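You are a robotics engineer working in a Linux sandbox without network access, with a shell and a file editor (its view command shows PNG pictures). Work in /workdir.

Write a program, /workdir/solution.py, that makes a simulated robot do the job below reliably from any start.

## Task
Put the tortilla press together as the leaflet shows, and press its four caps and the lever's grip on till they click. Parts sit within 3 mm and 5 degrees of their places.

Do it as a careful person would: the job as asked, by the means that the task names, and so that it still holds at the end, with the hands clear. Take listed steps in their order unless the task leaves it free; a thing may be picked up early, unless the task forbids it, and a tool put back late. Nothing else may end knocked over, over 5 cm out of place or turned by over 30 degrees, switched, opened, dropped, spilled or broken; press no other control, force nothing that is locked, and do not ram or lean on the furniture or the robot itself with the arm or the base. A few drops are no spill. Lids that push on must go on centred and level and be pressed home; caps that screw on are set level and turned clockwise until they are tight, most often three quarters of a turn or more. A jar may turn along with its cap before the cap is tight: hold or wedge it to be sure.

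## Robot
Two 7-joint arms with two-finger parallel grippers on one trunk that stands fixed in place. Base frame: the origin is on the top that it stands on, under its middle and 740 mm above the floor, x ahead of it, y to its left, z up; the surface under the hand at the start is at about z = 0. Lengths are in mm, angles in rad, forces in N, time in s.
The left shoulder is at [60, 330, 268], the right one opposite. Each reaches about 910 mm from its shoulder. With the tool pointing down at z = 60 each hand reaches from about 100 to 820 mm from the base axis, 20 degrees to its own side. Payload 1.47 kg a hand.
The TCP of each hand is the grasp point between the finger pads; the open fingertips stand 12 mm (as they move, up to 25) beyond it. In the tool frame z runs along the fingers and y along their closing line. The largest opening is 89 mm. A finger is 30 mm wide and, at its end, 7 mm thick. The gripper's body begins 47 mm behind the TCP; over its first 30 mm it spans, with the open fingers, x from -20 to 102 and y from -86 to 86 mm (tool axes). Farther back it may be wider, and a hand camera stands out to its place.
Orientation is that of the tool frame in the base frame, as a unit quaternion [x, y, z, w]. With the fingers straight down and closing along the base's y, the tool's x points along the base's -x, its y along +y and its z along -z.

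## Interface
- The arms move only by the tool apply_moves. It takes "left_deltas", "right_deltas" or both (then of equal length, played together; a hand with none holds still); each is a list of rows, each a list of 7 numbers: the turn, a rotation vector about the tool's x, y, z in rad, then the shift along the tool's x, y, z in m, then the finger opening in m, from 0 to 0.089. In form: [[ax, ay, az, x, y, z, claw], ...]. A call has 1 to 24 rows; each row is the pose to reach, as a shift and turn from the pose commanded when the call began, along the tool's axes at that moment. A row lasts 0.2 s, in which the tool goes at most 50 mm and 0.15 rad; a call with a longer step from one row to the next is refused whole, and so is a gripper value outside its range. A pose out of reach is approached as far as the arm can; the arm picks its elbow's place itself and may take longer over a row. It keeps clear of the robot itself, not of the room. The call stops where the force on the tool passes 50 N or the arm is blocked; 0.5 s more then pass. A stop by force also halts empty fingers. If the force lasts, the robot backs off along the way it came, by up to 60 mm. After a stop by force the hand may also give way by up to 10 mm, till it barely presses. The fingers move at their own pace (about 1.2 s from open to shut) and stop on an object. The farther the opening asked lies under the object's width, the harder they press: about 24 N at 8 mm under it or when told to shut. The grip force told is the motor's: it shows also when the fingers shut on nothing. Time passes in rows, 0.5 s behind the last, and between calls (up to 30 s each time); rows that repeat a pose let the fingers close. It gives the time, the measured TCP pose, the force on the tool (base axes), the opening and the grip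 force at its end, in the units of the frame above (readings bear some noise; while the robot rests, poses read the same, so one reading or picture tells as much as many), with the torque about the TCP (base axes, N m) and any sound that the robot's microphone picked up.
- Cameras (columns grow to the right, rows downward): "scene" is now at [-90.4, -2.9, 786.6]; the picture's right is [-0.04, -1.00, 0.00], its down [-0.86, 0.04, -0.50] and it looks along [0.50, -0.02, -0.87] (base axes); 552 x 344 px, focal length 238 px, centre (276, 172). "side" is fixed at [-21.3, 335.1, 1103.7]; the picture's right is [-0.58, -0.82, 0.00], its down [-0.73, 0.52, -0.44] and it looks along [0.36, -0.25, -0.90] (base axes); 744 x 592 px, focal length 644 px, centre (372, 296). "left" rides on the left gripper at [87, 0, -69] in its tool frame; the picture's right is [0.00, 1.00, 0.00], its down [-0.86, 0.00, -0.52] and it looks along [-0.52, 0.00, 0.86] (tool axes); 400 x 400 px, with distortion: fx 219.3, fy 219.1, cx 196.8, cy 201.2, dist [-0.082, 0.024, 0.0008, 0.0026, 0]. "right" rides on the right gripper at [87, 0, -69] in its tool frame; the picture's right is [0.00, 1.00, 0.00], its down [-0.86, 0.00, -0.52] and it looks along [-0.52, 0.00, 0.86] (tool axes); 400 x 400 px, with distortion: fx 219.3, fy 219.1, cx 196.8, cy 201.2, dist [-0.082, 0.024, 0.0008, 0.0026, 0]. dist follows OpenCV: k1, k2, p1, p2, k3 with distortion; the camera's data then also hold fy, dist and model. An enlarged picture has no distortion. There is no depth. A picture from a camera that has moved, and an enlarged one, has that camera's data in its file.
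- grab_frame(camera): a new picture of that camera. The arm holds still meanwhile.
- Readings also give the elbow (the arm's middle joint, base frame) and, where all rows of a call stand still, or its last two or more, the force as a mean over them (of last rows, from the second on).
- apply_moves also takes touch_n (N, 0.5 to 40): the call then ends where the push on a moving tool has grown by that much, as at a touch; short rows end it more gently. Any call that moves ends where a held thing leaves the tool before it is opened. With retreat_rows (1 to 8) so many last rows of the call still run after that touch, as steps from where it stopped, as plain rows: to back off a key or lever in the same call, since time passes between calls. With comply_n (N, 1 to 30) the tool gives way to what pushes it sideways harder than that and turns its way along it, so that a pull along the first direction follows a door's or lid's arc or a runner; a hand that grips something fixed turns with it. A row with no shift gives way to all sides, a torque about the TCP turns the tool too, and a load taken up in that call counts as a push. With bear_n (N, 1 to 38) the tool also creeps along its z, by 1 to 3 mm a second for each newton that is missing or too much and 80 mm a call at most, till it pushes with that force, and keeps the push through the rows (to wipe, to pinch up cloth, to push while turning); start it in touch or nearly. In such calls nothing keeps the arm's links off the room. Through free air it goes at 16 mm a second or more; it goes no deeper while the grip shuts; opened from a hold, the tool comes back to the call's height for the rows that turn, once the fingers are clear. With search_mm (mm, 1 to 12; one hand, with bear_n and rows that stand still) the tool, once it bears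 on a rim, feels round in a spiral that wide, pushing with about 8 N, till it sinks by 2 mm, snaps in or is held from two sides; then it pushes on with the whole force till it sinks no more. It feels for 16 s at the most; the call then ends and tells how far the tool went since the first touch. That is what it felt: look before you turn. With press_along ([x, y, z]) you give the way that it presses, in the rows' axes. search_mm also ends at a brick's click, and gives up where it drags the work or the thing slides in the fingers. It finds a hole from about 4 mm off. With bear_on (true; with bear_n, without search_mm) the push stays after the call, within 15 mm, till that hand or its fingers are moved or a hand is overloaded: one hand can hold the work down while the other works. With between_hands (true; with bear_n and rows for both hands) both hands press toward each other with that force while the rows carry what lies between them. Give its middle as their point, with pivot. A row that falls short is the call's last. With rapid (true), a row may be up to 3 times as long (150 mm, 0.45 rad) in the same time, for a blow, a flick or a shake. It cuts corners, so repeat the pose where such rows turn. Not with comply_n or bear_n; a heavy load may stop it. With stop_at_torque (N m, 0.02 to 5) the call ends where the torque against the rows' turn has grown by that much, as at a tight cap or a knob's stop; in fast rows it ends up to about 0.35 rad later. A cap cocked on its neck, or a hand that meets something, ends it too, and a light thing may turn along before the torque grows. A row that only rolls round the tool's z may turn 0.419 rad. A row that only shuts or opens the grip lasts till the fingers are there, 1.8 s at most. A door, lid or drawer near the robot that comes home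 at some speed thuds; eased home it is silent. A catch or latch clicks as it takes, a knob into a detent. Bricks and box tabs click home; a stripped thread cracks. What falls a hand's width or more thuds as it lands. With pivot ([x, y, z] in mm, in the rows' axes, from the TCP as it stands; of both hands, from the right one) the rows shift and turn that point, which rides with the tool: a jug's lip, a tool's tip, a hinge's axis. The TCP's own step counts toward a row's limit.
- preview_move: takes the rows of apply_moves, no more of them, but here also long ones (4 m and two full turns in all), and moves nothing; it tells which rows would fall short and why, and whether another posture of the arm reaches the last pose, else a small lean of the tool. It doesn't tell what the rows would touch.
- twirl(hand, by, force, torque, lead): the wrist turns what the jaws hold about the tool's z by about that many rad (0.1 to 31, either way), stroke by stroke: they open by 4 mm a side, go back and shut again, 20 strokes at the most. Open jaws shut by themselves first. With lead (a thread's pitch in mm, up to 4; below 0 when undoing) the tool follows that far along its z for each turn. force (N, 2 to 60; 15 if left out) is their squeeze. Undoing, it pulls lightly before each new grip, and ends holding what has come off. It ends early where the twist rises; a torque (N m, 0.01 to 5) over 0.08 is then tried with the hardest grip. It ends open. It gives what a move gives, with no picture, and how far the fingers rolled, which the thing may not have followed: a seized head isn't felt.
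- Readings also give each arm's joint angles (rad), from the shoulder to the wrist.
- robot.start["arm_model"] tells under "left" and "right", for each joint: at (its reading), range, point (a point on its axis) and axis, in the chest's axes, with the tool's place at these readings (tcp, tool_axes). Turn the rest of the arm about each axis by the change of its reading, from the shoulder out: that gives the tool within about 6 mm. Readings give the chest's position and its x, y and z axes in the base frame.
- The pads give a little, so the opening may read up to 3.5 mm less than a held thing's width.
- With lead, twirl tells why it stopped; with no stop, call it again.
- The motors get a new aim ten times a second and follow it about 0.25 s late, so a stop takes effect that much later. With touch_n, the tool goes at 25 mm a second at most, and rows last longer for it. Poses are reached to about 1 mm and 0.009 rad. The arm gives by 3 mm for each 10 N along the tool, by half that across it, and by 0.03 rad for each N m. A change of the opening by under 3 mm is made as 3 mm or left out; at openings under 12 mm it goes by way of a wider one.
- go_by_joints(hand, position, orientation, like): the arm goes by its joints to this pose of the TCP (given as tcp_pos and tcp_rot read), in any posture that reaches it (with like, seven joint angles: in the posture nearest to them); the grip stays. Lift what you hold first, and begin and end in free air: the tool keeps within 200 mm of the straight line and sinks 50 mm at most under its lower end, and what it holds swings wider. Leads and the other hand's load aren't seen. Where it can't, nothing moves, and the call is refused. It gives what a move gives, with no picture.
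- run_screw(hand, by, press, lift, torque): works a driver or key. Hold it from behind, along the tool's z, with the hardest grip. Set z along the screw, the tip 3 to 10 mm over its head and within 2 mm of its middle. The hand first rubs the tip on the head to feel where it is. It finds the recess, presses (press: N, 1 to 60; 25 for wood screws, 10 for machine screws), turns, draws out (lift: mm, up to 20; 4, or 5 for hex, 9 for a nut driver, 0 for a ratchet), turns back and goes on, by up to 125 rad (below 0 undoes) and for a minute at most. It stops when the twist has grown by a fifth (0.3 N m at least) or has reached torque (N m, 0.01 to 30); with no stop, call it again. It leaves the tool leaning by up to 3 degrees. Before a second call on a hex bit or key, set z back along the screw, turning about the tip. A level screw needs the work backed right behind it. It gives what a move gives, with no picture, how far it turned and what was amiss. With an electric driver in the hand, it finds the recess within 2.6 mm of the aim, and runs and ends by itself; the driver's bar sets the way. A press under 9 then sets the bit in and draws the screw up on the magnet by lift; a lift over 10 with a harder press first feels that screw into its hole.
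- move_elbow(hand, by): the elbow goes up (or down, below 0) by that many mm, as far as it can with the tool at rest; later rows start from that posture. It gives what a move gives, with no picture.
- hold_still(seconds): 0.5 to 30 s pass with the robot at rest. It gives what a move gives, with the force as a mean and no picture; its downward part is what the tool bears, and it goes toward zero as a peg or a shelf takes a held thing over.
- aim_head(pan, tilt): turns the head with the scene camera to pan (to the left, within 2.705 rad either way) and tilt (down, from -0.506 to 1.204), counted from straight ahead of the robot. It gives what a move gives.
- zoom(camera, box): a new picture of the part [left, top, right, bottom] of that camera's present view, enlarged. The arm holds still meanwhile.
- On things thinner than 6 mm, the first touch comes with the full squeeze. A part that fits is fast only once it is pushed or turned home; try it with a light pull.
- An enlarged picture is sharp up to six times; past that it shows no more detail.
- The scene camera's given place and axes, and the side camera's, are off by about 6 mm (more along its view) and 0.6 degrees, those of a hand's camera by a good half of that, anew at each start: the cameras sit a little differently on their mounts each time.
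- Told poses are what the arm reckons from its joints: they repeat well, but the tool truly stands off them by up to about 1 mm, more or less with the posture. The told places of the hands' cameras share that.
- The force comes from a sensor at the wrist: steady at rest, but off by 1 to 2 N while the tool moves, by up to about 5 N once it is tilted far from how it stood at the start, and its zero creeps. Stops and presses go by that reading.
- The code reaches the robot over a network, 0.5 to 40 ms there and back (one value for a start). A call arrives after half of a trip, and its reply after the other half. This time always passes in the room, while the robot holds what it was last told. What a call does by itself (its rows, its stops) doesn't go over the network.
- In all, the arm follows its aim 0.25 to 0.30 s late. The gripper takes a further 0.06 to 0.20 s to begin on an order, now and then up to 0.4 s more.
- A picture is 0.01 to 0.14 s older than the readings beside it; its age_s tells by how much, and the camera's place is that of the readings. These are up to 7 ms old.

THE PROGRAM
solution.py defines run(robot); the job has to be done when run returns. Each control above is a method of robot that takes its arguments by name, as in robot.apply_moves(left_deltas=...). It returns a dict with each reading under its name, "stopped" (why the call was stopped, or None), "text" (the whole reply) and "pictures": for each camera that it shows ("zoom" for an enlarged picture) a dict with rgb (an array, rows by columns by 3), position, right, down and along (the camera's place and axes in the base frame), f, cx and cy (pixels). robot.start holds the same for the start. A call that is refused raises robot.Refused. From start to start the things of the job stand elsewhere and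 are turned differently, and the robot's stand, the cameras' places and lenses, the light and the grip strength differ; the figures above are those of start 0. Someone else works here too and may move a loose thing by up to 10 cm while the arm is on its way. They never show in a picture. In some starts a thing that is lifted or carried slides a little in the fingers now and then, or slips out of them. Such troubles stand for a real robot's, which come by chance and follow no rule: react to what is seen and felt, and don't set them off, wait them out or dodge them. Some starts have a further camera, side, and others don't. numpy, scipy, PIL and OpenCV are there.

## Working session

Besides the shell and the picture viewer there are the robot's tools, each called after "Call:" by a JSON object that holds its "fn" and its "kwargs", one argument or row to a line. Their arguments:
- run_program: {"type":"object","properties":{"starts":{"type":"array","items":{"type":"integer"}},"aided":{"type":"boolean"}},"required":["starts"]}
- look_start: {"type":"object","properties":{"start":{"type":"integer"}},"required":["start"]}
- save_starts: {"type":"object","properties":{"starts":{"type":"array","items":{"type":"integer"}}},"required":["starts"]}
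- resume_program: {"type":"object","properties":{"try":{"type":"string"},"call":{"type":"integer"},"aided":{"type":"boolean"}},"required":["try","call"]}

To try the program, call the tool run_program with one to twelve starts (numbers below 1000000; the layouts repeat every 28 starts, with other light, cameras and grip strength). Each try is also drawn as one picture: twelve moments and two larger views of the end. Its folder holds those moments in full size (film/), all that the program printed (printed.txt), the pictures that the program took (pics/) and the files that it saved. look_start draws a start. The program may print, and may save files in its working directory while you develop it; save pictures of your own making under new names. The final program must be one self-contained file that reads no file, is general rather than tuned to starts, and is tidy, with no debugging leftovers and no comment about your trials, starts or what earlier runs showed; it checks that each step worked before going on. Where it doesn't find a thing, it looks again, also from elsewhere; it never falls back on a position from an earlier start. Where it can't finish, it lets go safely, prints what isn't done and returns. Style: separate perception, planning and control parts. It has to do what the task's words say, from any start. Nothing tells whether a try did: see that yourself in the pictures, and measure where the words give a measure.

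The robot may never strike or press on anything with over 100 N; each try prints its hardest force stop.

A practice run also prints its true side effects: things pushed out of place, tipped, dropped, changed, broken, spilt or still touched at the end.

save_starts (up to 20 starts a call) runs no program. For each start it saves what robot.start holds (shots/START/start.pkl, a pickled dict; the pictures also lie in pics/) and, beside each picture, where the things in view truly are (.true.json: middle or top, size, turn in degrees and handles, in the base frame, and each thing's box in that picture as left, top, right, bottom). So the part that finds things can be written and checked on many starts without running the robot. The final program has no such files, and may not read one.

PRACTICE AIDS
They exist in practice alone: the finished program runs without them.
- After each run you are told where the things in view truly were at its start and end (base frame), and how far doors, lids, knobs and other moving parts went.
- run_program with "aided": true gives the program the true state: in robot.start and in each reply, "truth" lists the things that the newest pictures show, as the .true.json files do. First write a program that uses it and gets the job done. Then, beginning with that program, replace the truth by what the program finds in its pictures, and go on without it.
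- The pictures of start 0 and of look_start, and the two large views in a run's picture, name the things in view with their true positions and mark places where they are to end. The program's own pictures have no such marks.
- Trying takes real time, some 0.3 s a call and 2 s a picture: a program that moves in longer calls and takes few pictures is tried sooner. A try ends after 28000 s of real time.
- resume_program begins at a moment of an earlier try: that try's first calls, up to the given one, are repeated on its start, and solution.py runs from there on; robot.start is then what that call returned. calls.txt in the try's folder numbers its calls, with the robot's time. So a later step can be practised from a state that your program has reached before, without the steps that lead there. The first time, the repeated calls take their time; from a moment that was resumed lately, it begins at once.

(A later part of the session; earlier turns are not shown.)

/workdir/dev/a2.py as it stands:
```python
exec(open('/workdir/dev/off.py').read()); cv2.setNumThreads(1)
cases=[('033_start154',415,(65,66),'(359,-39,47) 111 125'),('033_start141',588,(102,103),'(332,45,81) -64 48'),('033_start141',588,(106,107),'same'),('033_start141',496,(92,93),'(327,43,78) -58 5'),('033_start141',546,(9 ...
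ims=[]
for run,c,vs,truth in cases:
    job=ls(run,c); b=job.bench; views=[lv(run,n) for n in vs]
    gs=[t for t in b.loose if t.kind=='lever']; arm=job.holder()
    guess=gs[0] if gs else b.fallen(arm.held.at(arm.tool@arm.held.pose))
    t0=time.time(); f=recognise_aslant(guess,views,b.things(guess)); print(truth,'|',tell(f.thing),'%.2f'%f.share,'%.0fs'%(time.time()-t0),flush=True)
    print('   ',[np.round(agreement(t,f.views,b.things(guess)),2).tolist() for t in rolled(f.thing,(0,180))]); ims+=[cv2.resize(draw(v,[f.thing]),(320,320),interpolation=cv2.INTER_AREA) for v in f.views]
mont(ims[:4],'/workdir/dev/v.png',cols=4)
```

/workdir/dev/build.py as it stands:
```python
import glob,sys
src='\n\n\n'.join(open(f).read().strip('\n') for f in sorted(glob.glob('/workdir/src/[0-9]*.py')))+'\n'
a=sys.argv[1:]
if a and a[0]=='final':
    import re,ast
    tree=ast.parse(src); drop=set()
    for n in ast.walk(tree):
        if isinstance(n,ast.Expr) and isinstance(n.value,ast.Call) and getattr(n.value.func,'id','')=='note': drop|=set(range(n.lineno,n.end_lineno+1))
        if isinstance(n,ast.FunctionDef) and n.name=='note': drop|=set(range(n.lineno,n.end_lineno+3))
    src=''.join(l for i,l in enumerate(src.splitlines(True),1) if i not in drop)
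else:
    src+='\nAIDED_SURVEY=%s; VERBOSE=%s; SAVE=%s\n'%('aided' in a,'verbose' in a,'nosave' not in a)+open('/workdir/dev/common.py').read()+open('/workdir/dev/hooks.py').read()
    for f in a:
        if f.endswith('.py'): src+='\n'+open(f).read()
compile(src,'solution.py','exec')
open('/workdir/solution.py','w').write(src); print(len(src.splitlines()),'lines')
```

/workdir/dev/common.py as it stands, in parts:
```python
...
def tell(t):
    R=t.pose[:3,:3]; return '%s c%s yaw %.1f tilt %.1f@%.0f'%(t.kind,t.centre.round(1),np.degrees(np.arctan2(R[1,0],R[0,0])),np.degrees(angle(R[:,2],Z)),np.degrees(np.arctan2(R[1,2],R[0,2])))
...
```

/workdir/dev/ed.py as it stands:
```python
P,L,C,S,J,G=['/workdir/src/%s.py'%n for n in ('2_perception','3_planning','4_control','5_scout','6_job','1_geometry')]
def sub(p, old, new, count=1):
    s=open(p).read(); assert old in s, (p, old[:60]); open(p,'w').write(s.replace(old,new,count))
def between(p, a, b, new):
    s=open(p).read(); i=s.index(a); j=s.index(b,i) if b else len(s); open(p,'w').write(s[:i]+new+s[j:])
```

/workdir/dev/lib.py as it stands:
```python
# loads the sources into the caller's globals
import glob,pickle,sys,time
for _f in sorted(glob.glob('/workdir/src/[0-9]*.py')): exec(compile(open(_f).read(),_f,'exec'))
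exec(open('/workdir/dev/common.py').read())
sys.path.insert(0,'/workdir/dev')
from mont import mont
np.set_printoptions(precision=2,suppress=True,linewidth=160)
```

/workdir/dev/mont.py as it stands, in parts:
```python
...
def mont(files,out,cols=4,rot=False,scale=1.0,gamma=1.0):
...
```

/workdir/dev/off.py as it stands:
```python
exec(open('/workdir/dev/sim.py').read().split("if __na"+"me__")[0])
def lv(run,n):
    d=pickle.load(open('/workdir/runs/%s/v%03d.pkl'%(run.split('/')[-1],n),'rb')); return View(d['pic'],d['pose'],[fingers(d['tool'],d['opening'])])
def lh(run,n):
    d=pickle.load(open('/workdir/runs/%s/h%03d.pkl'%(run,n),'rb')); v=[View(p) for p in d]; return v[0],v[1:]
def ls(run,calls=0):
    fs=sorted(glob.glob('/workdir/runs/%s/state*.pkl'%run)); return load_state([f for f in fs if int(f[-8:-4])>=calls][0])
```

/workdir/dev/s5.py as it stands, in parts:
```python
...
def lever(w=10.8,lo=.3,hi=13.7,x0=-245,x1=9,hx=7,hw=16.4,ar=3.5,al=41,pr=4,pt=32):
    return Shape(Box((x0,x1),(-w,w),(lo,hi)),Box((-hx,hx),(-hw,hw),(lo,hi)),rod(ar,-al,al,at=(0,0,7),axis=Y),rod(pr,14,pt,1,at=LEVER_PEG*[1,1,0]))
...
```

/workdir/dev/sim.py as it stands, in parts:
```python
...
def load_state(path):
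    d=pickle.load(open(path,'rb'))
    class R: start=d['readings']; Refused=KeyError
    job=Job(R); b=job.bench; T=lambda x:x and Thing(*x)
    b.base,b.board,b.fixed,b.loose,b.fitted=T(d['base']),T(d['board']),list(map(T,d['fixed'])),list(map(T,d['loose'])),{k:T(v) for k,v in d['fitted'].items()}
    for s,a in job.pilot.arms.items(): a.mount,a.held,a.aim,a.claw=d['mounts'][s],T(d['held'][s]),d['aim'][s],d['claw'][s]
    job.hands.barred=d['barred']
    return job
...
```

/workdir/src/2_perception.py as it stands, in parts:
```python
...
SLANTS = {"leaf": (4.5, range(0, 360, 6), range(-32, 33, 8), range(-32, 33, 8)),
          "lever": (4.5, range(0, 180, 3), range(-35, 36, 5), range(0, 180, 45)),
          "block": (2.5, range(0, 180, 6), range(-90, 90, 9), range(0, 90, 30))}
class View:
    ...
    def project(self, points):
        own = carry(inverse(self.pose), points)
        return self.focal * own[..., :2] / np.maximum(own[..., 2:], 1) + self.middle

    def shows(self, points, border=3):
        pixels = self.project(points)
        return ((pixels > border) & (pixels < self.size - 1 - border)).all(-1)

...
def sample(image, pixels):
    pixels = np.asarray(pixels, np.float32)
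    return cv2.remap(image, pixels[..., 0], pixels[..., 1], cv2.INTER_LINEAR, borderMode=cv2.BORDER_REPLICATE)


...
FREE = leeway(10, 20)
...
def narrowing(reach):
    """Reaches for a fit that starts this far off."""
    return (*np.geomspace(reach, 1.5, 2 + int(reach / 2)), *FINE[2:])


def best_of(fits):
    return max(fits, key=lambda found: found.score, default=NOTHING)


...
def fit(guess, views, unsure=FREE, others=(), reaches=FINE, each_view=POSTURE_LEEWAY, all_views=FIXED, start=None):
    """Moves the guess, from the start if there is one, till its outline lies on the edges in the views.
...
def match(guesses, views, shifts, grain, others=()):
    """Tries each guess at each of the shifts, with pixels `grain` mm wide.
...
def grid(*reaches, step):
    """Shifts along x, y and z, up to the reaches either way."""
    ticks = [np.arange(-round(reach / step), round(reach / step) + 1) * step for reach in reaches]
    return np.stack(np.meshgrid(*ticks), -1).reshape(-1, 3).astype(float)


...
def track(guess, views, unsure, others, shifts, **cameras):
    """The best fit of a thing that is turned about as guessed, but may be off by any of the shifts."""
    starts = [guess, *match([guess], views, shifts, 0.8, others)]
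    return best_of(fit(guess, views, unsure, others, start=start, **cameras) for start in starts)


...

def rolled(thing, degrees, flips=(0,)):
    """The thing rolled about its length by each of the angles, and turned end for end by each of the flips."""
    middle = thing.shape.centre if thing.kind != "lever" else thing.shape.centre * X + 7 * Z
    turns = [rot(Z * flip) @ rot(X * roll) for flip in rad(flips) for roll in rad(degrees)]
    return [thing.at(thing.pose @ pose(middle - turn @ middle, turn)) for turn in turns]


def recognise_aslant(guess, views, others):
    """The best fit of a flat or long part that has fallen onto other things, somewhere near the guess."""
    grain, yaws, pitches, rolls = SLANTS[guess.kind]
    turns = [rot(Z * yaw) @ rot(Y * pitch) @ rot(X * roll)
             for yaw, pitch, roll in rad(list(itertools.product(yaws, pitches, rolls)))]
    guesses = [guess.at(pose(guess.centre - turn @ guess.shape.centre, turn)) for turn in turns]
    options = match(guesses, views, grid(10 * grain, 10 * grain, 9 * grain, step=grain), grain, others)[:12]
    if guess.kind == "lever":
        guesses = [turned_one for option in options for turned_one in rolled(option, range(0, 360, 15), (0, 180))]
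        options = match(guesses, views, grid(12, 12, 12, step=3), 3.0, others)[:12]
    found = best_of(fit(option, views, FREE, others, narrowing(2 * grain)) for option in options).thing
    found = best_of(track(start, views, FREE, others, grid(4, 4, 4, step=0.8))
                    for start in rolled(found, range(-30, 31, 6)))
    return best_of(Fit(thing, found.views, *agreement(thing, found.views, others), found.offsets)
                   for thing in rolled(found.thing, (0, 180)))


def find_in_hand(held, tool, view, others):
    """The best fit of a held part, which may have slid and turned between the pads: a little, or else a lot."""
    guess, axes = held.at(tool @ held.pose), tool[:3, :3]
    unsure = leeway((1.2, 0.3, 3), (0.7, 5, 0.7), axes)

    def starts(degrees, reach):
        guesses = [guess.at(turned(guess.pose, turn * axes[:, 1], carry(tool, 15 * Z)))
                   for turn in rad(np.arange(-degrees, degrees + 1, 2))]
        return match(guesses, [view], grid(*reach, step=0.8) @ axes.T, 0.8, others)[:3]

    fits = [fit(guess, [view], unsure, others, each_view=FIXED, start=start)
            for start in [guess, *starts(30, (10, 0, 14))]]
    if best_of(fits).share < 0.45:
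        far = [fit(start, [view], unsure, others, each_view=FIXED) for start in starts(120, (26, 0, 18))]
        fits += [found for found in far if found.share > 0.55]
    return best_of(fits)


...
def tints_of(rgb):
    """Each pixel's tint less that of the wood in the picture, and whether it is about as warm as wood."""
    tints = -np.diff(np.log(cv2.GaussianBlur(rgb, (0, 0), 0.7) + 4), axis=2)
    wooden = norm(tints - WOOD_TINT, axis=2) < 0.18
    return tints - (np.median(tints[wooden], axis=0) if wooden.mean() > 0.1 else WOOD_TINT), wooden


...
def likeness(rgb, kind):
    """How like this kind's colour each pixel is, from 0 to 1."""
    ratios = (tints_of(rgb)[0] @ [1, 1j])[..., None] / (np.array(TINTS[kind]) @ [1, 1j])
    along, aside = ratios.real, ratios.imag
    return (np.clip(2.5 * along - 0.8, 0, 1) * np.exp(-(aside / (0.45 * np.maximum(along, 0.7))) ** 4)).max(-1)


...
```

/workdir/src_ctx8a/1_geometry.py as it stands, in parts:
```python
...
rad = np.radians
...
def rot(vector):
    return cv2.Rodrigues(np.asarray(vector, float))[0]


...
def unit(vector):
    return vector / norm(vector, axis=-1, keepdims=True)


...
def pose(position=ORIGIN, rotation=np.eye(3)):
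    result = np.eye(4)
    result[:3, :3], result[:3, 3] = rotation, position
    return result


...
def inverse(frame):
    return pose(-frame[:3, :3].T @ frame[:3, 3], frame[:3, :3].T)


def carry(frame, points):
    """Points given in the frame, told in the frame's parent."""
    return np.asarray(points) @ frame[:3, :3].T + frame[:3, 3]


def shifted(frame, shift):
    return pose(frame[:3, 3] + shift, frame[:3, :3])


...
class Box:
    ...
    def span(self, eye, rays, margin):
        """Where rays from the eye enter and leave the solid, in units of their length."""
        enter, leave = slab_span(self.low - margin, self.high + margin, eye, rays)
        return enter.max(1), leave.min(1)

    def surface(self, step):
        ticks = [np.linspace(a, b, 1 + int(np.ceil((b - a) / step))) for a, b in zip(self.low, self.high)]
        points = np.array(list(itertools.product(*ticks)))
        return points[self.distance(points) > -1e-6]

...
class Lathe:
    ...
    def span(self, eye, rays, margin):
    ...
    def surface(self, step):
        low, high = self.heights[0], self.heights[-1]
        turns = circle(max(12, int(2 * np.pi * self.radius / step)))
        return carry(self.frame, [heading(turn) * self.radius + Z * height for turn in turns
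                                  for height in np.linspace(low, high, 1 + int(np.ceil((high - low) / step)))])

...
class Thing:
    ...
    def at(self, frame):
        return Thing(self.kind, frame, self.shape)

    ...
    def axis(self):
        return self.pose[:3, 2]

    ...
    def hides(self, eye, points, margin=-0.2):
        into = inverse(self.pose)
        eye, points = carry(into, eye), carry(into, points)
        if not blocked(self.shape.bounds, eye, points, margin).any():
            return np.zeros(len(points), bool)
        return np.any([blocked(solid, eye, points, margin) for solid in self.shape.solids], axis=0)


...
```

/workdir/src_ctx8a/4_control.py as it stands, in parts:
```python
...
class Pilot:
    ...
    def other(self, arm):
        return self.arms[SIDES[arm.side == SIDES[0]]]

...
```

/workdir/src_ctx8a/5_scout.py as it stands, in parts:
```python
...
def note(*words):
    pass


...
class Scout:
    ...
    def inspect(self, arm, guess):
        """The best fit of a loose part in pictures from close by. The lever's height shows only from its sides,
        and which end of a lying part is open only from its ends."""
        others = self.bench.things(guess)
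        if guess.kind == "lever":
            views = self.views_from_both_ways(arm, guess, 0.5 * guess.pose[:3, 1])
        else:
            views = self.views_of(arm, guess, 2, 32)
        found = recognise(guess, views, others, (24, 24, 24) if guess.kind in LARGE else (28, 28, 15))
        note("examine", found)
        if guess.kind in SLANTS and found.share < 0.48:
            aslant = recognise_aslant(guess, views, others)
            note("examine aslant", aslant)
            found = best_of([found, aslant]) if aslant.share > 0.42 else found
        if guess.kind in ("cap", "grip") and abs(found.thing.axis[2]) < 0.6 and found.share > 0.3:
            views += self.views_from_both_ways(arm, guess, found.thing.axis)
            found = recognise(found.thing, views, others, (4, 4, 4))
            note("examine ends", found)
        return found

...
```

View /workdir/dev/v.png

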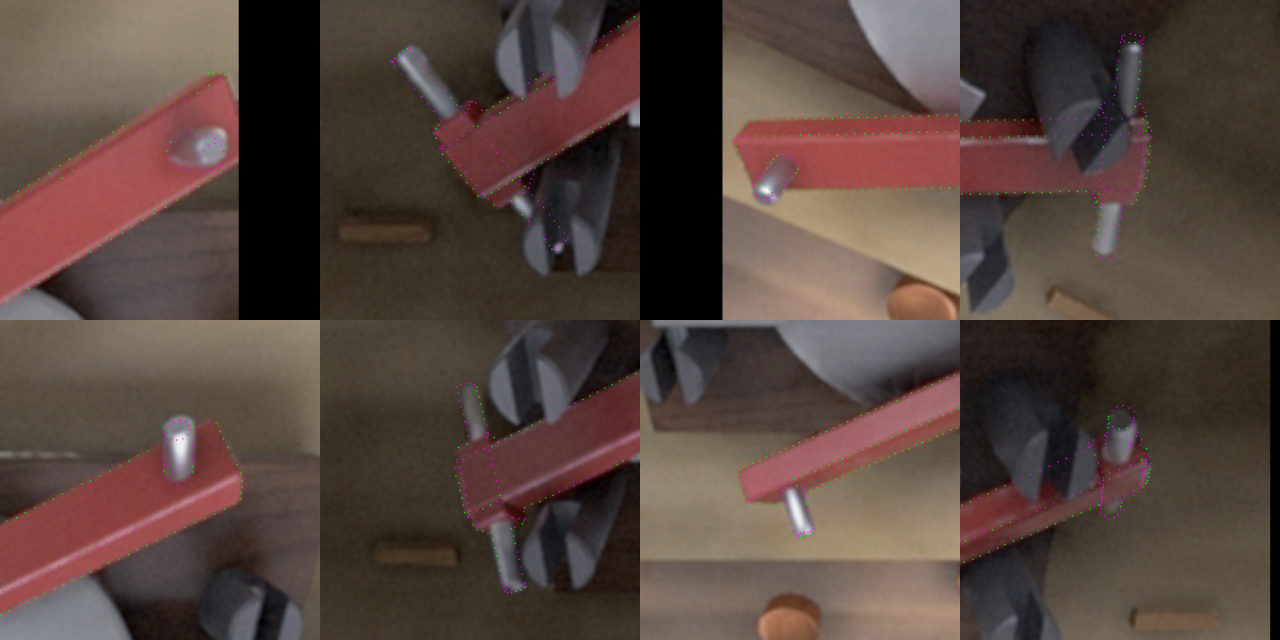

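```bash
cd /workdir && export OMP_NUM_THREADS=1 OPENBLAS_NUM_THREADS=1 && cat > /tmp/e.py <<'E'
exec(open('/workdir/dev/ed.py').read())
between(P,'def rolled','def find_in_hand','''def rolled(thing, degrees, flips=(0,)):
    """The thing rolled about its length by each of the angles, and turned end for end by each of the flips."""
    middle = (thing.shape.solids[0].low + thing.shape.solids[0].high) / 2
    turns = [rot(Z * flip) @ rot(X * roll) for flip in rad(flips) for roll in rad(degrees)]
    return [thing.at(thing.pose @ pose(middle - turn @ middle, turn)) for turn in turns]


def right_way_round(lever, views):
    """The lever's bar looks the same upside down and end for end; the red hub and the bare peg tell which it is."""
    options = rolled(lever, (0, 180), (0, 180))
    hub_and_peg = np.vstack([solid.surface(1.5) for solid in lever.shape.solids[1::2]])
    probes, scores = np.vstack([carry(option.pose, hub_and_peg) for option in options]), np.zeros(len(options))
    for view in views:
        redness = view.shows(probes) * (sample(likeness(view.rgb, "lever"), view.project(probes)[None])[0] - 0.5)
        for index, option in enumerate(options):
            eye, own = (carry(inverse(option.pose), points) for points in (view.eye, probes))
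            spans = (solid.span(eye, own - eye, 0) for solid in lever.shape.solids)
            bar, hub, axle, peg = (np.where(enter < leave, enter, np.inf) for enter, leave in spans)
            scores[index] += redness[np.minimum(bar, hub) < np.minimum(axle, peg)].sum()
    note("way round", scores)
    return options[scores.argmax()]


def recognise_aslant(guess, views, others):
    """The best fit of a flat or long part that has fallen onto other things, somewhere near the guess."""
    grain, yaws, pitches, rolls = SLANTS[guess.kind]
    turns = [rot(Z * yaw) @ rot(Y * pitch) @ rot(X * roll)
             for yaw, pitch, roll in rad(list(itertools.product(yaws, pitches, rolls)))]
    guesses = [guess.at(pose(guess.centre - turn @ guess.shape.centre, turn)) for turn in turns]
    options = match(guesses, views, grid(10 * grain, 10 * grain, 9 * grain, step=grain), grain, others)[:12]
    if guess.kind == "lever":
        guesses = [variant for option in options for variant in rolled(option, range(0, 180, 15), (0, 180))]
        options = match(guesses, views, grid(12, 12, 12, step=3), 3.0, others)[:12]
    found = best_of(fit(option, views, FREE, others, narrowing(2 * grain)) for option in options).thing
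    if guess.kind == "lever":
        found = right_way_round(found, views)
    return best_of(track(start, views, FREE, others, grid(4, 4, 4, step=0.8))
                   for start in rolled(found, range(-30, 31, 6)))


''')
E
python /tmp/e.py; sed -i "s/print('   ',.*; ims+=/ims+=/; s/^ims=\[\]/ims=[]; note=print/" dev/a2.py;  timeout 570 python dev/a2.py
```

```text
way round [3214.68 2996.53 2666.6  2284.15]
(359,-39,47) 111 125 | lever c[358.9 -40.7  47.2] yaw 111.5 tilt 122.7@-166 0.53 40s
way round [2684.35 2765.35 2218.5  1892.12]
(332,45,81) -64 48 | lever c[332.7  44.5  81.5] yaw -64.1 tilt 45.7@-154 0.50 39s
way round [572.39 331.87 538.83 656.18]
same | lever c[318.8  73.4  78.9] yaw -64.1 tilt 56.4@-154 0.44 32s
way round [1188.15  646.83 1068.38 1073.64]
(327,43,78) -58 5 | lever c[316.   62.4  59.8] yaw 121.6 tilt 179.8@-80 0.64 27s
way round [3149.76 3136.54 2453.26 1982.13]
(371,85,106) -89 8 | lever c[371.4  81.9  87.9] yaw -89.1 tilt 171.0@-116 0.64 27s
```

```bash
cd /workdir && export OMP_NUM_THREADS=1 OPENBLAS_NUM_THREADS=1 && cat > dev/a4.py <<'E'
exec(open('/workdir/dev/off.py').read()); cv2.setNumThreads(1)
ims=[]
for run,n in [('033_start141',n) for n in (92,93,97,98,106,107)]+[('033_start154',65),('033_start154',66)]:
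    v=lv(run,n); m=tints_of(v.rgb)[0]@[1,-1]
    ims.append(cv2.resize(cv2.cvtColor(np.clip(m*200+30,0,255).astype('u1'),cv2.COLOR_GRAY2BGR),(320,320),interpolation=cv2.INTER_AREA))
mont(ims[:8],'/workdir/dev/v.png',cols=4)
E
python dev/a4.py
```

```text
(no output)
```

View /workdir/dev/v.png

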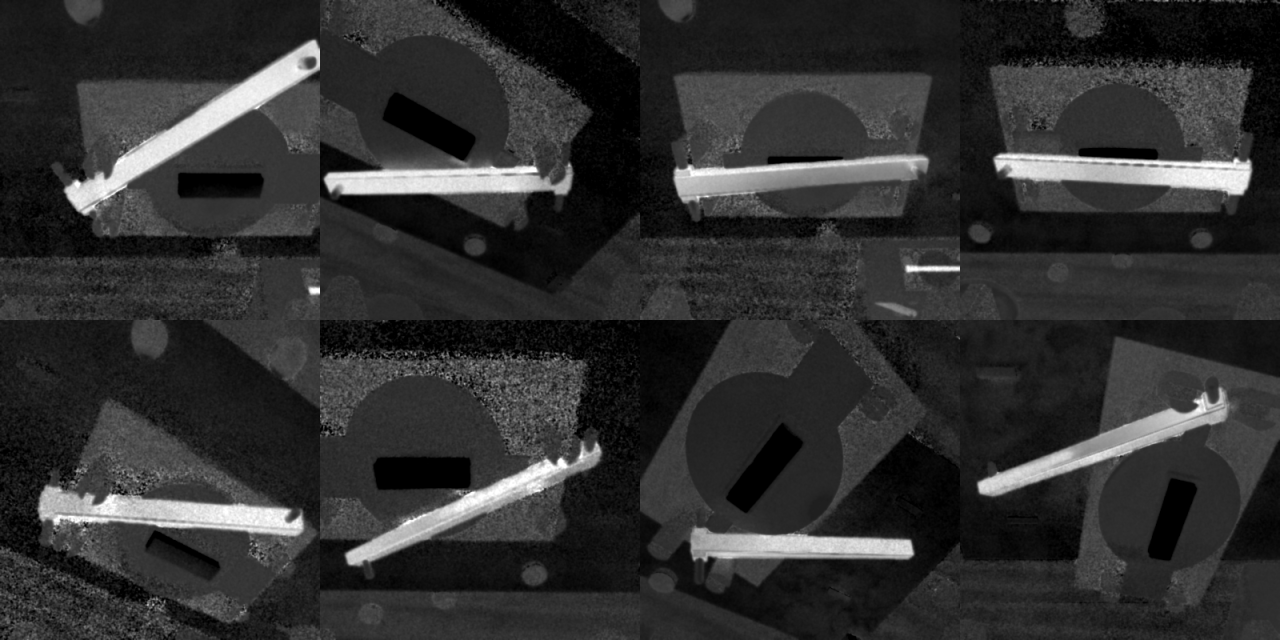

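```bash
cd /workdir && export OMP_NUM_THREADS=1 OPENBLAS_NUM_THREADS=1 && cat > /tmp/e.py <<'E'
exec(open('/workdir/dev/ed.py').read())
between(P,'def right_way_round','def recognise_aslant','''def by_its_paint(lever, views, others):
    """The edges of the lever's bar look alike upside down, end for end and slid along it; its red paint does not."""
    along = lever.pose[:3, 0]
    options = [option.at(shifted(option.pose, slide * along))
               for option in rolled(lever, (0, 180), (0, 180)) for slide in range(-48, 49, 2)]
    scores = np.zeros(len(options))
    for view in views:
        probes = lever.centre + grid(175, 35, 0, step=1.5)[:, :2] @ [along, unit(np.cross(along, view.eye - lever.centre))]
        probes = probes[view.shows(probes) & ~np.any([other.hides(view.eye, probes) for other in others], axis=0)]
        redness = sample(tints_of(view.rgb)[0] @ [1, -1], view.project(probes)[None])[0]
        redness -= 0.6 * np.percentile(redness, 90)
        for index, option in enumerate(options):
            eye, own = (carry(inverse(option.pose), points) for points in (view.eye, probes))
            spans = (solid.span(eye, own - eye, 0) for solid in lever.shape.solids)
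            bar, hub, axle, peg = (np.where(enter < leave, enter, np.inf) for enter, leave in spans)
            scores[index] += redness[np.minimum(bar, hub) < np.minimum(axle, peg)].sum()
    note("way round", scores.reshape(4, -1).max(1), scores.reshape(4, -1).argmax(1) * 2 - 48)
    return options[scores.argmax()]


''')
sub(P,'right_way_round(found, views)','by_its_paint(found, views, others)')
E
python /tmp/e.py; timeout 570 python dev/a2.py; cat /tmp/simA.txt /tmp/simB.txt | cut -c1-250 | awk '$1>4 && $1!=5 && $1!=7 && $1!=9 && $1!=11 && $1!=13'
```

```text
way round [1327.76 1304.97 1279.27 1267.9 ] [0 0 0 0]
(359,-39,47) 111 125 | lever c[358.9 -40.7  47.2] yaw 111.5 tilt 122.7@-166 0.53 29s
way round [1441.73 1454.2  1396.48 1384.33] [0 0 0 0]
(332,45,81) -64 48 | lever c[332.7  44.5  81.5] yaw -64.1 tilt 45.7@-154 0.50 28s
way round [1320.   1309.58 1372.11 1395.95] [-36 -36 -36 -36]
same | lever c[332.4  45.6  82.5] yaw -64.1 tilt 46.2@-154 0.46 27s
way round [1325.55 1299.22 1417.83 1431.66] [-24 -24 -24 -24]
(327,43,78) -58 5 | lever c[328.2  42.3  78.2] yaw -58.4 tilt 1.0@-158 0.55 26s
way round [1493.62 1507.12 1411.09 1372.11] [0 0 0 0]
(371,85,106) -89 8 | lever c[372.6  84.5 106.1] yaw -89.0 tilt 8.7@69 0.62 23s
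6 pin:NONE[ 180. -314.] Pr0 lea:r-0/0/0 cap:r0/0/0 Pr0 cap:l-0/0/0 Pl0 blo:r1/0/0 lev:r0/0/0 cap:l1/0/0 Pl0 cap:l7/30/30 Pl0 gri>r10/15/60(15@372,282) gri:r-0/0/0 Pr0l0 99s
8 pin:r2/0/0 Pr0 lea:r0/0/0 cap:r-0/0/0 Pr0 cap:r0/0/0 Pr0 blo:r1/0/0 lev:r1/0/0 cap:r2/0/0 Pr0 cap:l1/0/0 Pl0 gri:r0/0/0 Pr0l0 29s
10 pin:l3/0/0 Pl0 lea:l-0/0/0 cap:l1/0/0 Pl0 cap:l1/0/0 Pl0 blo:l1/0/0 lev:l0/0/0 cap:l-0/0/0 Pl0 cap:l1/0/0 Pl0 gri:l-0/0/0 Pr0l0 29s
12 pin>l4/10/10(90@232,-8) pin>r14/40/50(0@492,-8) pin:r3/0/0 Pr0 lea:l-0/0/0 cap:r-0/0/0 Pr0 cap:r6/30/30 Pr0 blo:r1/0/0 lev:r1/0/0 cap:r0/0/0 Pr0 cap:r3/15/15 Pr0 gri>r11/30/60(0@412,-248) gri:r-0/0/0 Pr0l0 60s
14 pin:r3/0/0 Pr0 lea:l2/0/0 cap:l-0/0/0 Pl0 cap:l3/15/15 Pl0 blo:r1/0/0 lev:r1/0/0 cap:l1/0/0 Pl0 cap:l3/15/15 Pl0 gri:r10/60/30 Pl0r0 32s
16 pin>l2/15/15(0@171,-148) pin:l2/0/0 Pl0 lea:l-0/0/0 cap:l-0/0/0 Pl0 cap:r0/0/0 Pr0 blo:r1/0/0 lev:r0/0/0 cap:r0/0/0 Pr0 cap:r2/0/0 Pr0 gri:r1/0/0 Pr0l0 35s
18 pin>l2/20/20(0@212,-78) pin:l2/0/0 Pl0 lea:l-0/0/0 cap:l0/0/0 Pl0 cap:l0/0/0 Pl0 blo:r1/0/0 lev:r0/0/0 cap:l-0/0/0 Pl0 cap:l7/30/30 Pl0 gri>r-0/0/0(90@372,-318) gri>r10/45/45(0@372,-318) gri:r0/0/0 Pr0l0 31s
20 pin:r2/0/0 Pr0 lea:l-0/0/0 cap:l3/15/15 Pl0 cap:l-0/0/0 Pl0 blo:l1/0/0 lev:l0/0/0 cap:l3/15/15 Pl0 cap:l3/15/15 Pl0 gri>r11/30/60(0@432,-248) gri:r-0/0/0 Pr0l0 19s
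22 pin>l1/10/10(0@262,192) pin:l2/0/0 Pl0 lea:l0/0/0 cap:l3/15/15 Pl0 cap:l4/15/15 Pl0 blo:l1/0/0 lev:l1/0/0 cap:r3/15/15 Pr0 cap:r3/15/15 Pr0 gri:r-1/0/0 Pl18r0 33s
24 pin:l3/0/0 Pl0 lea:l-0/0/0 cap:l-0/0/0 Pl0 cap:l3/0/0 Pl0 blo:r1/0/0 lev:r-0/0/0 cap:r1/0/0 Pr0 cap:r7/30/30 Pr0 gri:r-0/0/0 Pl18r0 36s
26 pin:l3/0/0 Pl0 lea:l-0/0/0 cap:l0/0/0 Pl0 cap:l1/0/0 Pl0 blo:r1/0/0 lev:r-0/0/0 cap:l0/0/0 Pl0 cap:l3/15/15 Pl0 gri:r-0/0/0 Pl18r0 34s
runs/034_start142/state0116.pkl cap>r3/5/5(0@482,-297) pin>l13/50/40(0@162,143) pin:r3/0/0 Pr0 lea:r-0/1/0 cap:r-0/1/0 Pr0 cap:r7/30/30 Pr0 blo:r1/1/0 lev:r1/0/0 cap:l5/13/15 Pl0 cap:r0/0/0 Pr0 gri:r-0/0/0 Pr0l0 77s
15 pin:l2/0/0 Pl0 lea:l-0/0/0 cap:l0/0/0 Pl0 cap:r-0/0/0 Pr0 blo:r1/0/0 lev:r1/0/0 cap:l0/0/0 Pl0 cap:r7/30/30 Pr0 gri:r1/0/0 Pr0l0 21s
17 pin>r8/20/40(120@161,141) pin>r1/5/5(90@161,141) pin>l13/40/50(0@321,-179) pin:l2/0/0 Pl0 lea:l0/0/0 cap:r4/15/15 Pr0 cap:r1/0/0 Pr0 blo:r1/0/0 lev:r1/0/0 cap:l4/15/15 Pl0 cap:l4/15/15 Pl0 gri:l-1/0/0 Pr0l0 61s
19 pin>l2/10/10(0@232,-148) pin:l2/0/0 Pl0 lea:l-0/0/0 cap>r12/60/30(90@232,132) cap>r3/30/15(45@232,132) cap:r-0/0/0 Pr0 cap:l-0/0/0 Pl0 blo:r1/0/0 lev:r0/0/0 cap:r0/0/0 Pr0 cap:r0/0/0 Pr0 gri:l10/60/30 Pr0l0 50s
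21 pin>r2/25/25(0@208,-7) pin:r2/0/0 Pr0 lea:r-0/0/0 cap:r0/0/0 Pr0 cap:l0/0/0 Pl0 blo:l2/0/0 lev:l0/0/0 cap:l-0/0/0 Pl0 cap:l2/0/0 Pl0 gri:r-0/0/0 Pr0l0 36s
23 pin>l1/5/5(0@232,-78) pin:l2/0/0 Pl0 lea:l-0/0/0 cap:l0/0/0 Pl0 cap:l-0/0/0 Pl0 blo:l1/0/0 lev:l0/0/0 cap:r0/0/0 Pr0 cap:l6/15/15 Pl0 gri:r0/0/0 Pr0l0 35s
25 pin:r5/5/5 Pr0 lea:r-0/0/0 cap:l-0/0/0 Pl0 cap:l3/0/0 Pl0 blo:r2/0/0 lev:r0/0/0 cap:l7/30/30 Pl0 cap:l3/15/15 Pl0 gri:r-0/0/0 Pr0l0 31s
27 pin:r2/0/0 Pr0 lea:r-0/0/0 cap:r-0/0/0 Pr0 cap:r1/0/0 Pr0 blo:r1/0/0 lev:r0/0/0 cap:r4/15/15 Pr0 cap:r6/30/30 Pr0 gri:r0/0/0 Pr0l0 28s
dev/st2.pkl cap>l24/60/60(0@403,402) pin>l13/50/40(0@162,142) pin:r3/0/0 Pr0 lea:r-0/1/0 cap:r3/12/15 Pr0 cap>r18/46/60(0@303,382) cap:l-0/0/0 Pl0 blo:l2/1/0 lev:l1/1/0 cap:l5/13/15 Pl0 cap:l1/0/0 Pl0 gri:l4/37/30 Pr0l0 42s
dev/st6.pkl pin>r4/25/10(120@232,-78) pin>l17/25/65(0@430,303) pin:l2/0/0 Pl0 lea:l-0/0/0 cap:l0/1/0 Pl0 cap:l0/4/0 Pl0 blo:r1/1/0 lev:r-0/1/0 cap:l3/13/15 Pl0 cap:l7/29/30 Pl0 gri:l0/14/0 Pr0l0 26s
dev/st12.pkl pin>l4/10/10(90@233,-109) pin>l12/50/40(0@233,-109) pin:l2/0/0 Pl0 lea:l-0/0/0 cap:r2/4/0 Pr0 cap:r5/16/15 Pr0 blo:r1/1/0 lever:NONE[ 400. -133.] cap:r1/4/0 Pr0 cap:l3/13/15 Pl0 gri>r10/43/45(0@413,-249) gri:r-0/0/0 Pr0l0 102s
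```

```bash
cd /workdir && export OMP_NUM_THREADS=1 OPENBLAS_NUM_THREADS=1 && cat > /tmp/e.py <<'E'
exec(open('/workdir/dev/ed.py').read())
sub(P,'''        probes = lever.centre + grid(175, 35, 0, step=1.5)[:, :2] @ [along, unit(np.cross(along, view.eye - lever.centre))]
''','''        across = unit(np.cross(along, view.eye - lever.centre))
        probes = lever.centre + grid(175, 35, 0, step=1.5) @ [along, across, Z]
''')
sub(P,'''    note("way round", scores.reshape(4, -1).max(1), scores.reshape(4, -1).argmax(1) * 2 - 48)
''','')
sub(S,'''        if guess.kind in SLANTS and found.share < 0.48:
''','''        if guess.kind in SLANTS and (found.share < 0.48 or (guess.kind == "lever" and found.thing.axis[2] < 0.999)):
''')
sub(S,'''            found = best_of([found, aslant]) if aslant.share > 0.42 else found
''','''            found = aslant if aslant.share > max(0.42, found.share - 0.05) else found
''')
E
python /tmp/e.py; grep -A14 -- '--- 6$' dev/tab.txt | grep -i -E 'pin|board|cap'; grep -A14 -- '--- 6 ' dev/tab.txt | grep -i -E 'pin|board|cap'; python dev/t7.py pin 6 dev/st6.pkl | cut -c1-300;  python dev/t7.py lever dev/st12.pkl | cut -c1-300 | tail -n +1 | grep -v '^ \[' | head -8; python - <<'E'
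exec(open('/workdir/dev/sim.py').read().split("if __name__")[0])
j=load_state('dev/st12.pkl')
for t in j.bench.loose: print(tell(t))
E
```

```text
   thickness pin  [180.0, -314.0, 15.0] [16.0, 16.0, 27.0] 168.0 155 [-1.0, 31.0] 
   post cap       [155.0, -135.0, 7.0] [31.0, 31.0, 14.0] 22.0 0 [0.0, 14.0] 
   post cap       [162.0, -30.0, 7.0] [31.0, 31.0, 14.0] 162.0 0 [0.0, 14.0] 
   post cap       [132.0, -235.0, 7.0] [31.0, 31.0, 14.0] 8.0 0 [0.0, 14.0] 
   post cap       [157.0, 98.0, 7.0] [31.0, 31.0, 14.0] 131.0 0 [0.0, 14.0] 
   press board    [352.0, -58.0, 14.0] [600.0, 320.0, 28.0] -90.0 0 [0.0, 28.0] 
6 pin c[ 180. -314.   15.] yaw 168.0 tilt 155.0@78 [[ 232.  -78.   12.]
 [ 232.    2.   12.]
 [ 232. -158.   12.]
 [ 232.   82.   12.]
 [ 292. -418.    0.]
 [ 432. -378.    0.]
 [ 372. -418.    0.]]
left [('IK@0', 193), ('L-arm@0', 76), ('L-mast@0', 28), ('f-board@0', 22), ('h-lever@0', 7), ('h-arms@0', 6), ('L-base@0', 5)] OK []
right [('IK@0', 278), ('f-board@0', 22), ('h-arms@0', 14), ('h-lever@0', 9), ('f-floor@0', 5), ('h-board@0', 4), ('h-block@0', 3)] OK []
left [] OK []
right [] OK []
dev/st6.pkl pin c[ 180.3 -313.9   15.8] yaw 180.0 tilt 155.1@-1 [[ 232.  -78.   12.]
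 [ 232.    2.   12.]
 [ 232. -158.   12.]
 [ 231.   82.   12.]
 [ 293. -418.    0.]
 [ 453. -377.    0.]
 [ 373. -418.    0.]]
left [('L-arm@0', 143), ('IK@0', 108), ('L-mast@0', 50), ('h-arms@0', 13), ('f-board@0', 7), ('h-lever@0', 5), ('L-base@0', 5)] OK [(49, 49, 5.2), (50, 54, 5.7)]
right [('IK@0', 310), ('h-arms@0', 10), ('f-board@0', 5), ('h-block@0', 5), ('h-board@0', 3), ('h-lever@0', 3), ('IK@20', 2)] OK [(26, 36, 2.4)]
left [] OK []
right [] OK []
dev/st12.pkl lever c[ 400.1 -132.6  -31.2] yaw -180.0 tilt 3.2@-91 [[ 493. -349.    0.]
left [('f-floor@0', 6)] OK []
right [('f-floor@0', 5), ('IK@0', 1)] OK []
left [('f-floor@0', 6)] OK []
right [('f-floor@0', 5), ('IK@0', 1)] OK []
left [('f-floor@0', 5), ('h-stands@0', 1)] OK []
right [('f-floor@0', 4), ('IK@0', 1), ('h-stands@0', 1)] OK []
left [('f-floor@0', 3), ('h-stands@0', 3)] OK []
leaf c[386.7 319.2  26.3] yaw -0.1 tilt 0.4@-178
lever c[ 400.1 -132.6  -31.2] yaw -180.0 tilt 3.2@-91
cap c[202.6 164.9  16.9] yaw 0.1 tilt 4.3@-34
cap c[ 147.7 -135.     7. ] yaw -0.0 tilt 1.9@-136
cap c[171.7 229.6   6.7] yaw 0.0 tilt 4.1@-81
cap c[154.7 -13.6   6.8] yaw -0.0 tilt 4.0@-98
block c[ 324.7 -242.7   10.5] yaw 14.3 tilt 1.3@164
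grip c[ 403.6 -248.4   17.9] yaw -6.3 tilt 87.8@-96
pin c[ 204.8 -220.8    8.3] yaw -39.3 tilt 89.8@-129
```

```bash
cd /workdir && export OMP_NUM_THREADS=1 OPENBLAS_NUM_THREADS=1 && sed -i 's/^DROPS=.*/DROPS=dict(lever=3)/' dev/x8.py && python dev/build.py dev/x8.py && python dev/lint.py | head
```

```text
2320 lines
unused def run
unused def from_truth
unused def run
unused def restore
unused local main {'ROUNDS'}
unused global AIDED_SURVEY
752         note("large", seen)
789         note("spot", seen)
1470             note("bear", force, self.tool[2, 3])
1578 def note(*words):
```

Call:
{"fn": "run_program", "kwargs": {
  "starts": [153,154,141,157],
  "aided": true
}}

```text
start 153: the program ran to its end; ended at 362 s after 240 calls; force stops 0; side effects: none; picture: runs/035_start153/film.png
truly, at the start (base frame, mm): press base middle [372.0, 30.0, 61.0], turned -90.0 degrees; thickness pin middle [249.0, -291.0, 14.0], turned -113.0 degrees; press leaf middle [383.0, 268.0, 31.0], turned 0.0 degrees; wear block middle [332.0, -238.0, 23.0], turned 0.0 degrees; press lever middle [369.0, -170.0, 36.0], turned 0.0 degrees; post cap middle [243.0, 170.0, 19.0], turned 39.0 degrees; post cap middle [220.0, 32.0, 19.0], turned -23.0 degrees; post cap middle [211.0, 235.0, 19.0], turned 71.0 degrees; post cap middle [178.0, -202.0, 13.0], turned -164.0 degrees; lever grip middle [402.0, -337.0, 18.0], turned -85.0 degrees; leaflet middle [622.0, 332.0, 133.0], turned -90.0 degrees; press board middle [352.0, 42.0, 14.0], turned -90.0 degrees
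truly, at the end (base frame, mm): press base middle [372.0, 30.0, 61.0], turned -90.0 degrees; thickness pin middle [373.0, -53.0, 43.0], turned 21.0 degrees; press leaf middle [372.0, 41.0, 65.0], turned -90.0 degrees; wear block middle [372.0, 31.0, 74.0], turned 90.0 degrees; press lever middle [370.0, 40.0, 101.0], turned -90.0 degrees; post cap middle [243.0, 170.0, 19.0], turned 39.0 degrees; post cap middle [220.0, 32.0, 19.0], turned -23.0 degrees; post cap middle [211.0, 235.0, 19.0], turned 71.0 degrees; post cap middle [178.0, -202.0, 13.0], turned -164.0 degrees; lever grip middle [402.0, -337.0, 18.0], turned -85.0 degrees
The press is put together.

start 154: the program ran to its end; ended at 706 s after 418 calls; force stops 0; side effects: none; picture: runs/035_start154/film.png
truly, at the start (base frame, mm): press base middle [423.0, 47.0, 61.0], turned 169.0 degrees; thickness pin middle [298.0, -227.0, 14.0], turned -78.0 degrees; press leaf middle [383.0, 318.0, 31.0], turned 0.0 degrees; wear block middle [475.0, -270.0, 11.0], turned -68.0 degrees; press lever middle [369.0, -120.0, 36.0], turned 0.0 degrees; post cap middle [206.0, 99.0, 19.0], turned 103.0 degrees; post cap middle [218.0, 278.0, 19.0], turned 109.0 degrees; post cap middle [137.0, -215.0, 7.0], turned -46.0 degrees; post cap middle [181.0, -145.0, 14.0], turned 169.0 degrees; lever grip middle [378.0, -248.0, 16.0], turned 179.0 degrees; press board middle [352.0, 92.0, 14.0], turned -90.0 degrees; leaflet middle [622.0, 382.0, 133.0], turned -90.0 degrees
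truly, at the end (base frame, mm): press base middle [406.0, 26.0, 61.0], turned -180.0 degrees; thickness pin middle [324.0, 26.0, 43.0], turned 124.0 degrees; press leaf middle [418.0, 28.0, 65.0], turned -180.0 degrees; wear block middle [410.0, 28.0, 74.0], turned 0.0 degrees; press lever middle [418.0, 26.0, 101.0], turned -180.0 degrees; post cap middle [206.0, 99.0, 19.0], turned 103.0 degrees; post cap middle [218.0, 278.0, 19.0], turned 109.0 degrees; post cap middle [137.0, -215.0, 7.0], turned -46.0 degrees; post cap middle [181.0, -145.0, 14.0], turned 168.0 degrees; lever grip middle [378.0, -248.0, 16.0], turned 179.0 degrees
The press is put together.

start 141: the program ran to its end; ended at 1678 s after 793 calls; force stops 0; side effects: none; picture: runs/035_start141/film.png
truly, at the start (base frame, mm): press base middle [372.0, 80.0, 61.0], turned -90.0 degrees; thickness pin middle [161.0, 25.0, 14.0], turned 64.0 degrees; press leaf middle [383.0, 318.0, 31.0], turned 0.0 degrees; wear block middle [333.0, -257.0, 11.0], turned -24.0 degrees; press lever middle [369.0, -120.0, 36.0], turned 0.0 degrees; post cap middle [226.0, -42.0, 19.0], turned 65.0 degrees; post cap middle [175.0, 75.0, 7.0], turned 120.0 degrees; post cap middle [237.0, 284.0, 19.0], turned -142.0 degrees; post cap middle [145.0, 181.0, 7.0], turned -169.0 degrees; lever grip middle [499.0, 116.0, 30.0], turned -179.0 degrees; leaflet middle [622.0, 382.0, 133.0], turned -90.0 degrees; press board middle [352.0, 92.0, 14.0], turned -90.0 degrees
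truly, at the end (base frame, mm): press base middle [372.0, 80.0, 61.0], turned -90.0 degrees; press leaf middle [372.0, 91.0, 65.0], turned -90.0 degrees; wear block middle [373.0, 83.0, 74.0], turned -90.0 degrees; press lever middle [307.0, 99.0, 63.0], turned -21.0 degrees; post cap middle [226.0, -42.0, 19.0], turned 65.0 degrees; post cap middle [234.0, 52.0, 19.0], turned 30.0 degrees; post cap middle [237.0, 284.0, 19.0], turned -142.0 degrees; post cap middle [145.0, 181.0, 7.0], turned -169.0 degrees; lever grip middle [499.0, 116.0, 30.0], turned -179.0 degrees
Not done: lever (the cap has moved)

start 157: the program ran to its end; ended at 808 s after 514 calls; force stops 0; side effects: none; picture: runs/035_start157/film.png
truly, at the start (base frame, mm): press base middle [321.0, 89.0, 61.0], turned -90.0 degrees; thickness pin middle [96.0, -39.0, 14.0], turned -129.0 degrees; press leaf middle [332.0, 327.0, 31.0], turned 0.0 degrees; wear block middle [451.0, 70.0, 23.0], turned -82.0 degrees; press lever middle [318.0, -111.0, 36.0], turned 0.0 degrees; post cap middle [97.0, 55.0, 7.0], turned -37.0 degrees; post cap middle [178.0, 327.0, 19.0], turned 137.0 degrees; post cap middle [128.0, -180.0, 13.0], turned 52.0 degrees; post cap middle [166.0, 51.0, 19.0], turned -32.0 degrees; lever grip middle [293.0, -250.0, 18.0], turned 27.0 degrees; press board middle [301.0, 101.0, 14.0], turned -90.0 degrees; leaflet middle [572.0, 382.0, 133.0], turned -90.0 degrees
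truly, at the end (base frame, mm): press base middle [321.0, 89.0, 61.0], turned -90.0 degrees; thickness pin middle [320.0, 7.0, 43.0], turned -11.0 degrees; press leaf middle [321.0, 101.0, 65.0], turned -90.0 degrees; wear block middle [321.0, 92.0, 74.0], turned -90.0 degrees; press lever middle [322.0, 100.0, 101.0], turned -90.0 degrees; post cap middle [97.0, 55.0, 7.0], turned -37.0 degrees; post cap middle [178.0, 327.0, 19.0], turned 137.0 degrees; post cap middle [128.0, -180.0, 13.0], turned 52.0 degrees; post cap middle [166.0, 51.0, 19.0], turned -32.0 degrees; lever grip middle [293.0, -250.0, 18.0], turned 27.0 degrees
The press is put together.
```

```bash
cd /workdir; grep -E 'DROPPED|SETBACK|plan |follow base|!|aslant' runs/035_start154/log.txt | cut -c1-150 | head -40
```

```text
t139 c96 v24 plan pin c[ 298.1 -227.4   13.8] yaw -0.0 tilt 0.2@-166 cost 2.8 right pick [ 298.  -227.4   45.3] lean 0 place [342.3  61.7  81.1] lean 
t197 c136 v30 plan leaf c[383.2 318.3  31.7] yaw -0.2 tilt 0.5@-68 cost 2.3 left pick [379.2 318.1  55. ] lean 1 place [438.3  42.4  88.2] lean 0 open
t252 c172 v36 plan block c[ 474.6 -270.5   11.5] yaw 111.7 tilt 0.4@147 cost 1.3 right pick [ 474.5 -270.4   39.3] lean 0 place [425.7  45.2 100.9] le
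t260 c179 v37 SETBACK the block has moved
t265 c189 v37 follow base [base c[423.3  45.5  62.3] yaw 168.7 tilt 0.1@112 sh 0.49 sc 315] [ 0.1  0.  -0.2]
t284 c196 v39 plan block c[ 400.9 -337.7   11.1] yaw 108.8 tilt 0.4@155 cost 1.3 right pick [ 400.7 -337.6   39. ] lean 0 place [425.7  45.2 100.9] le
t338 c232 v45 plan lever c[ 368.9 -121.2   36.3] yaw 0.2 tilt 0.3@-180 cost 1.1 right pick [ 373.8 -121.2   47.6] lean 0 place [428.5  44.5 112.4] lea
t364 c249 v46 DROPPED lever 0.67 [([373.0, -51.0, 56.0], 112.0, 42), ([378.0, -248.0, 16.0], 179.0, 90)]
t364 c249 v46 SETBACK dropped
t368 c259 v46 follow base [base c[423.2  45.4  62.4] yaw 168.7 tilt 0.1@97 sh 0.50 sc 330] [ 0.  -0.  -0.1]
t385 c266 v48 examine aslant [lever c[373.5 -51.9  57.1] yaw 111.6 tilt 39.7@-144 sh 0.67 sc 616]
t385 c266 v48 plan lever c[373.5 -51.9  57.1] yaw 111.6 tilt 39.7@-144 cost 1.9 left pick [366.2 -51.5  66.4] lean 40 place [428.5  44.5 111.9] lean 0
t447 c288 v49 DROPPED lever 0.36 [([404.0, -80.0, 64.0], 52.0, 20), ([378.0, -248.0, 16.0], 179.0, 90)]
t447 c288 v49 SETBACK dropped
t454 c298 v49 follow base [base c[413.   40.1  62.5] yaw 169.4 tilt 0.1@105 sh 0.08 sc -1165] [-10.2  -5.3  -0. ]
t499 c324 v57 examine aslant [lever c[403.9 -80.8  64.9] yaw 51.8 tilt 19.7@-92 sh 0.68 sc 663]
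t538 c331 v59 examine aslant [lever c[404.3 -79.4  65. ] yaw 51.9 tilt 19.7@-92 sh 0.62 sc 530]
t538 c331 v59 plan lever c[404.3 -79.4  65. ] yaw 51.9 tilt 19.7@-92 cost 0.6 left pick [407.1 -79.2  76.5] lean 20 place [411.8  26.7 111.9] lean 0 o
t583 c350 v60 DROPPED lever 0.41 [([423.0, -79.0, 62.0], 55.0, 30), ([378.0, -248.0, 16.0], 179.0, 90)]
t583 c350 v60 SETBACK dropped
t589 c360 v60 follow base [base c[407.   25.1  62.4] yaw -179.5 tilt 0.1@-92 sh 0.44 sc 118] [ 0.7 -1.5 -0.1]
t633 c386 v68 examine aslant [lever c[423.5 -78.8  62.8] yaw 55.1 tilt 27.5@-65 sh 0.52 sc 277]
t633 c386 v68 plan lever c[423.5 -78.8  62.8] yaw 55.1 tilt 27.5@-65 cost 0.9 right pick [428.4 -79.4  73.6] lean 27 place [412.   26.7 111.8] lean 0 
```

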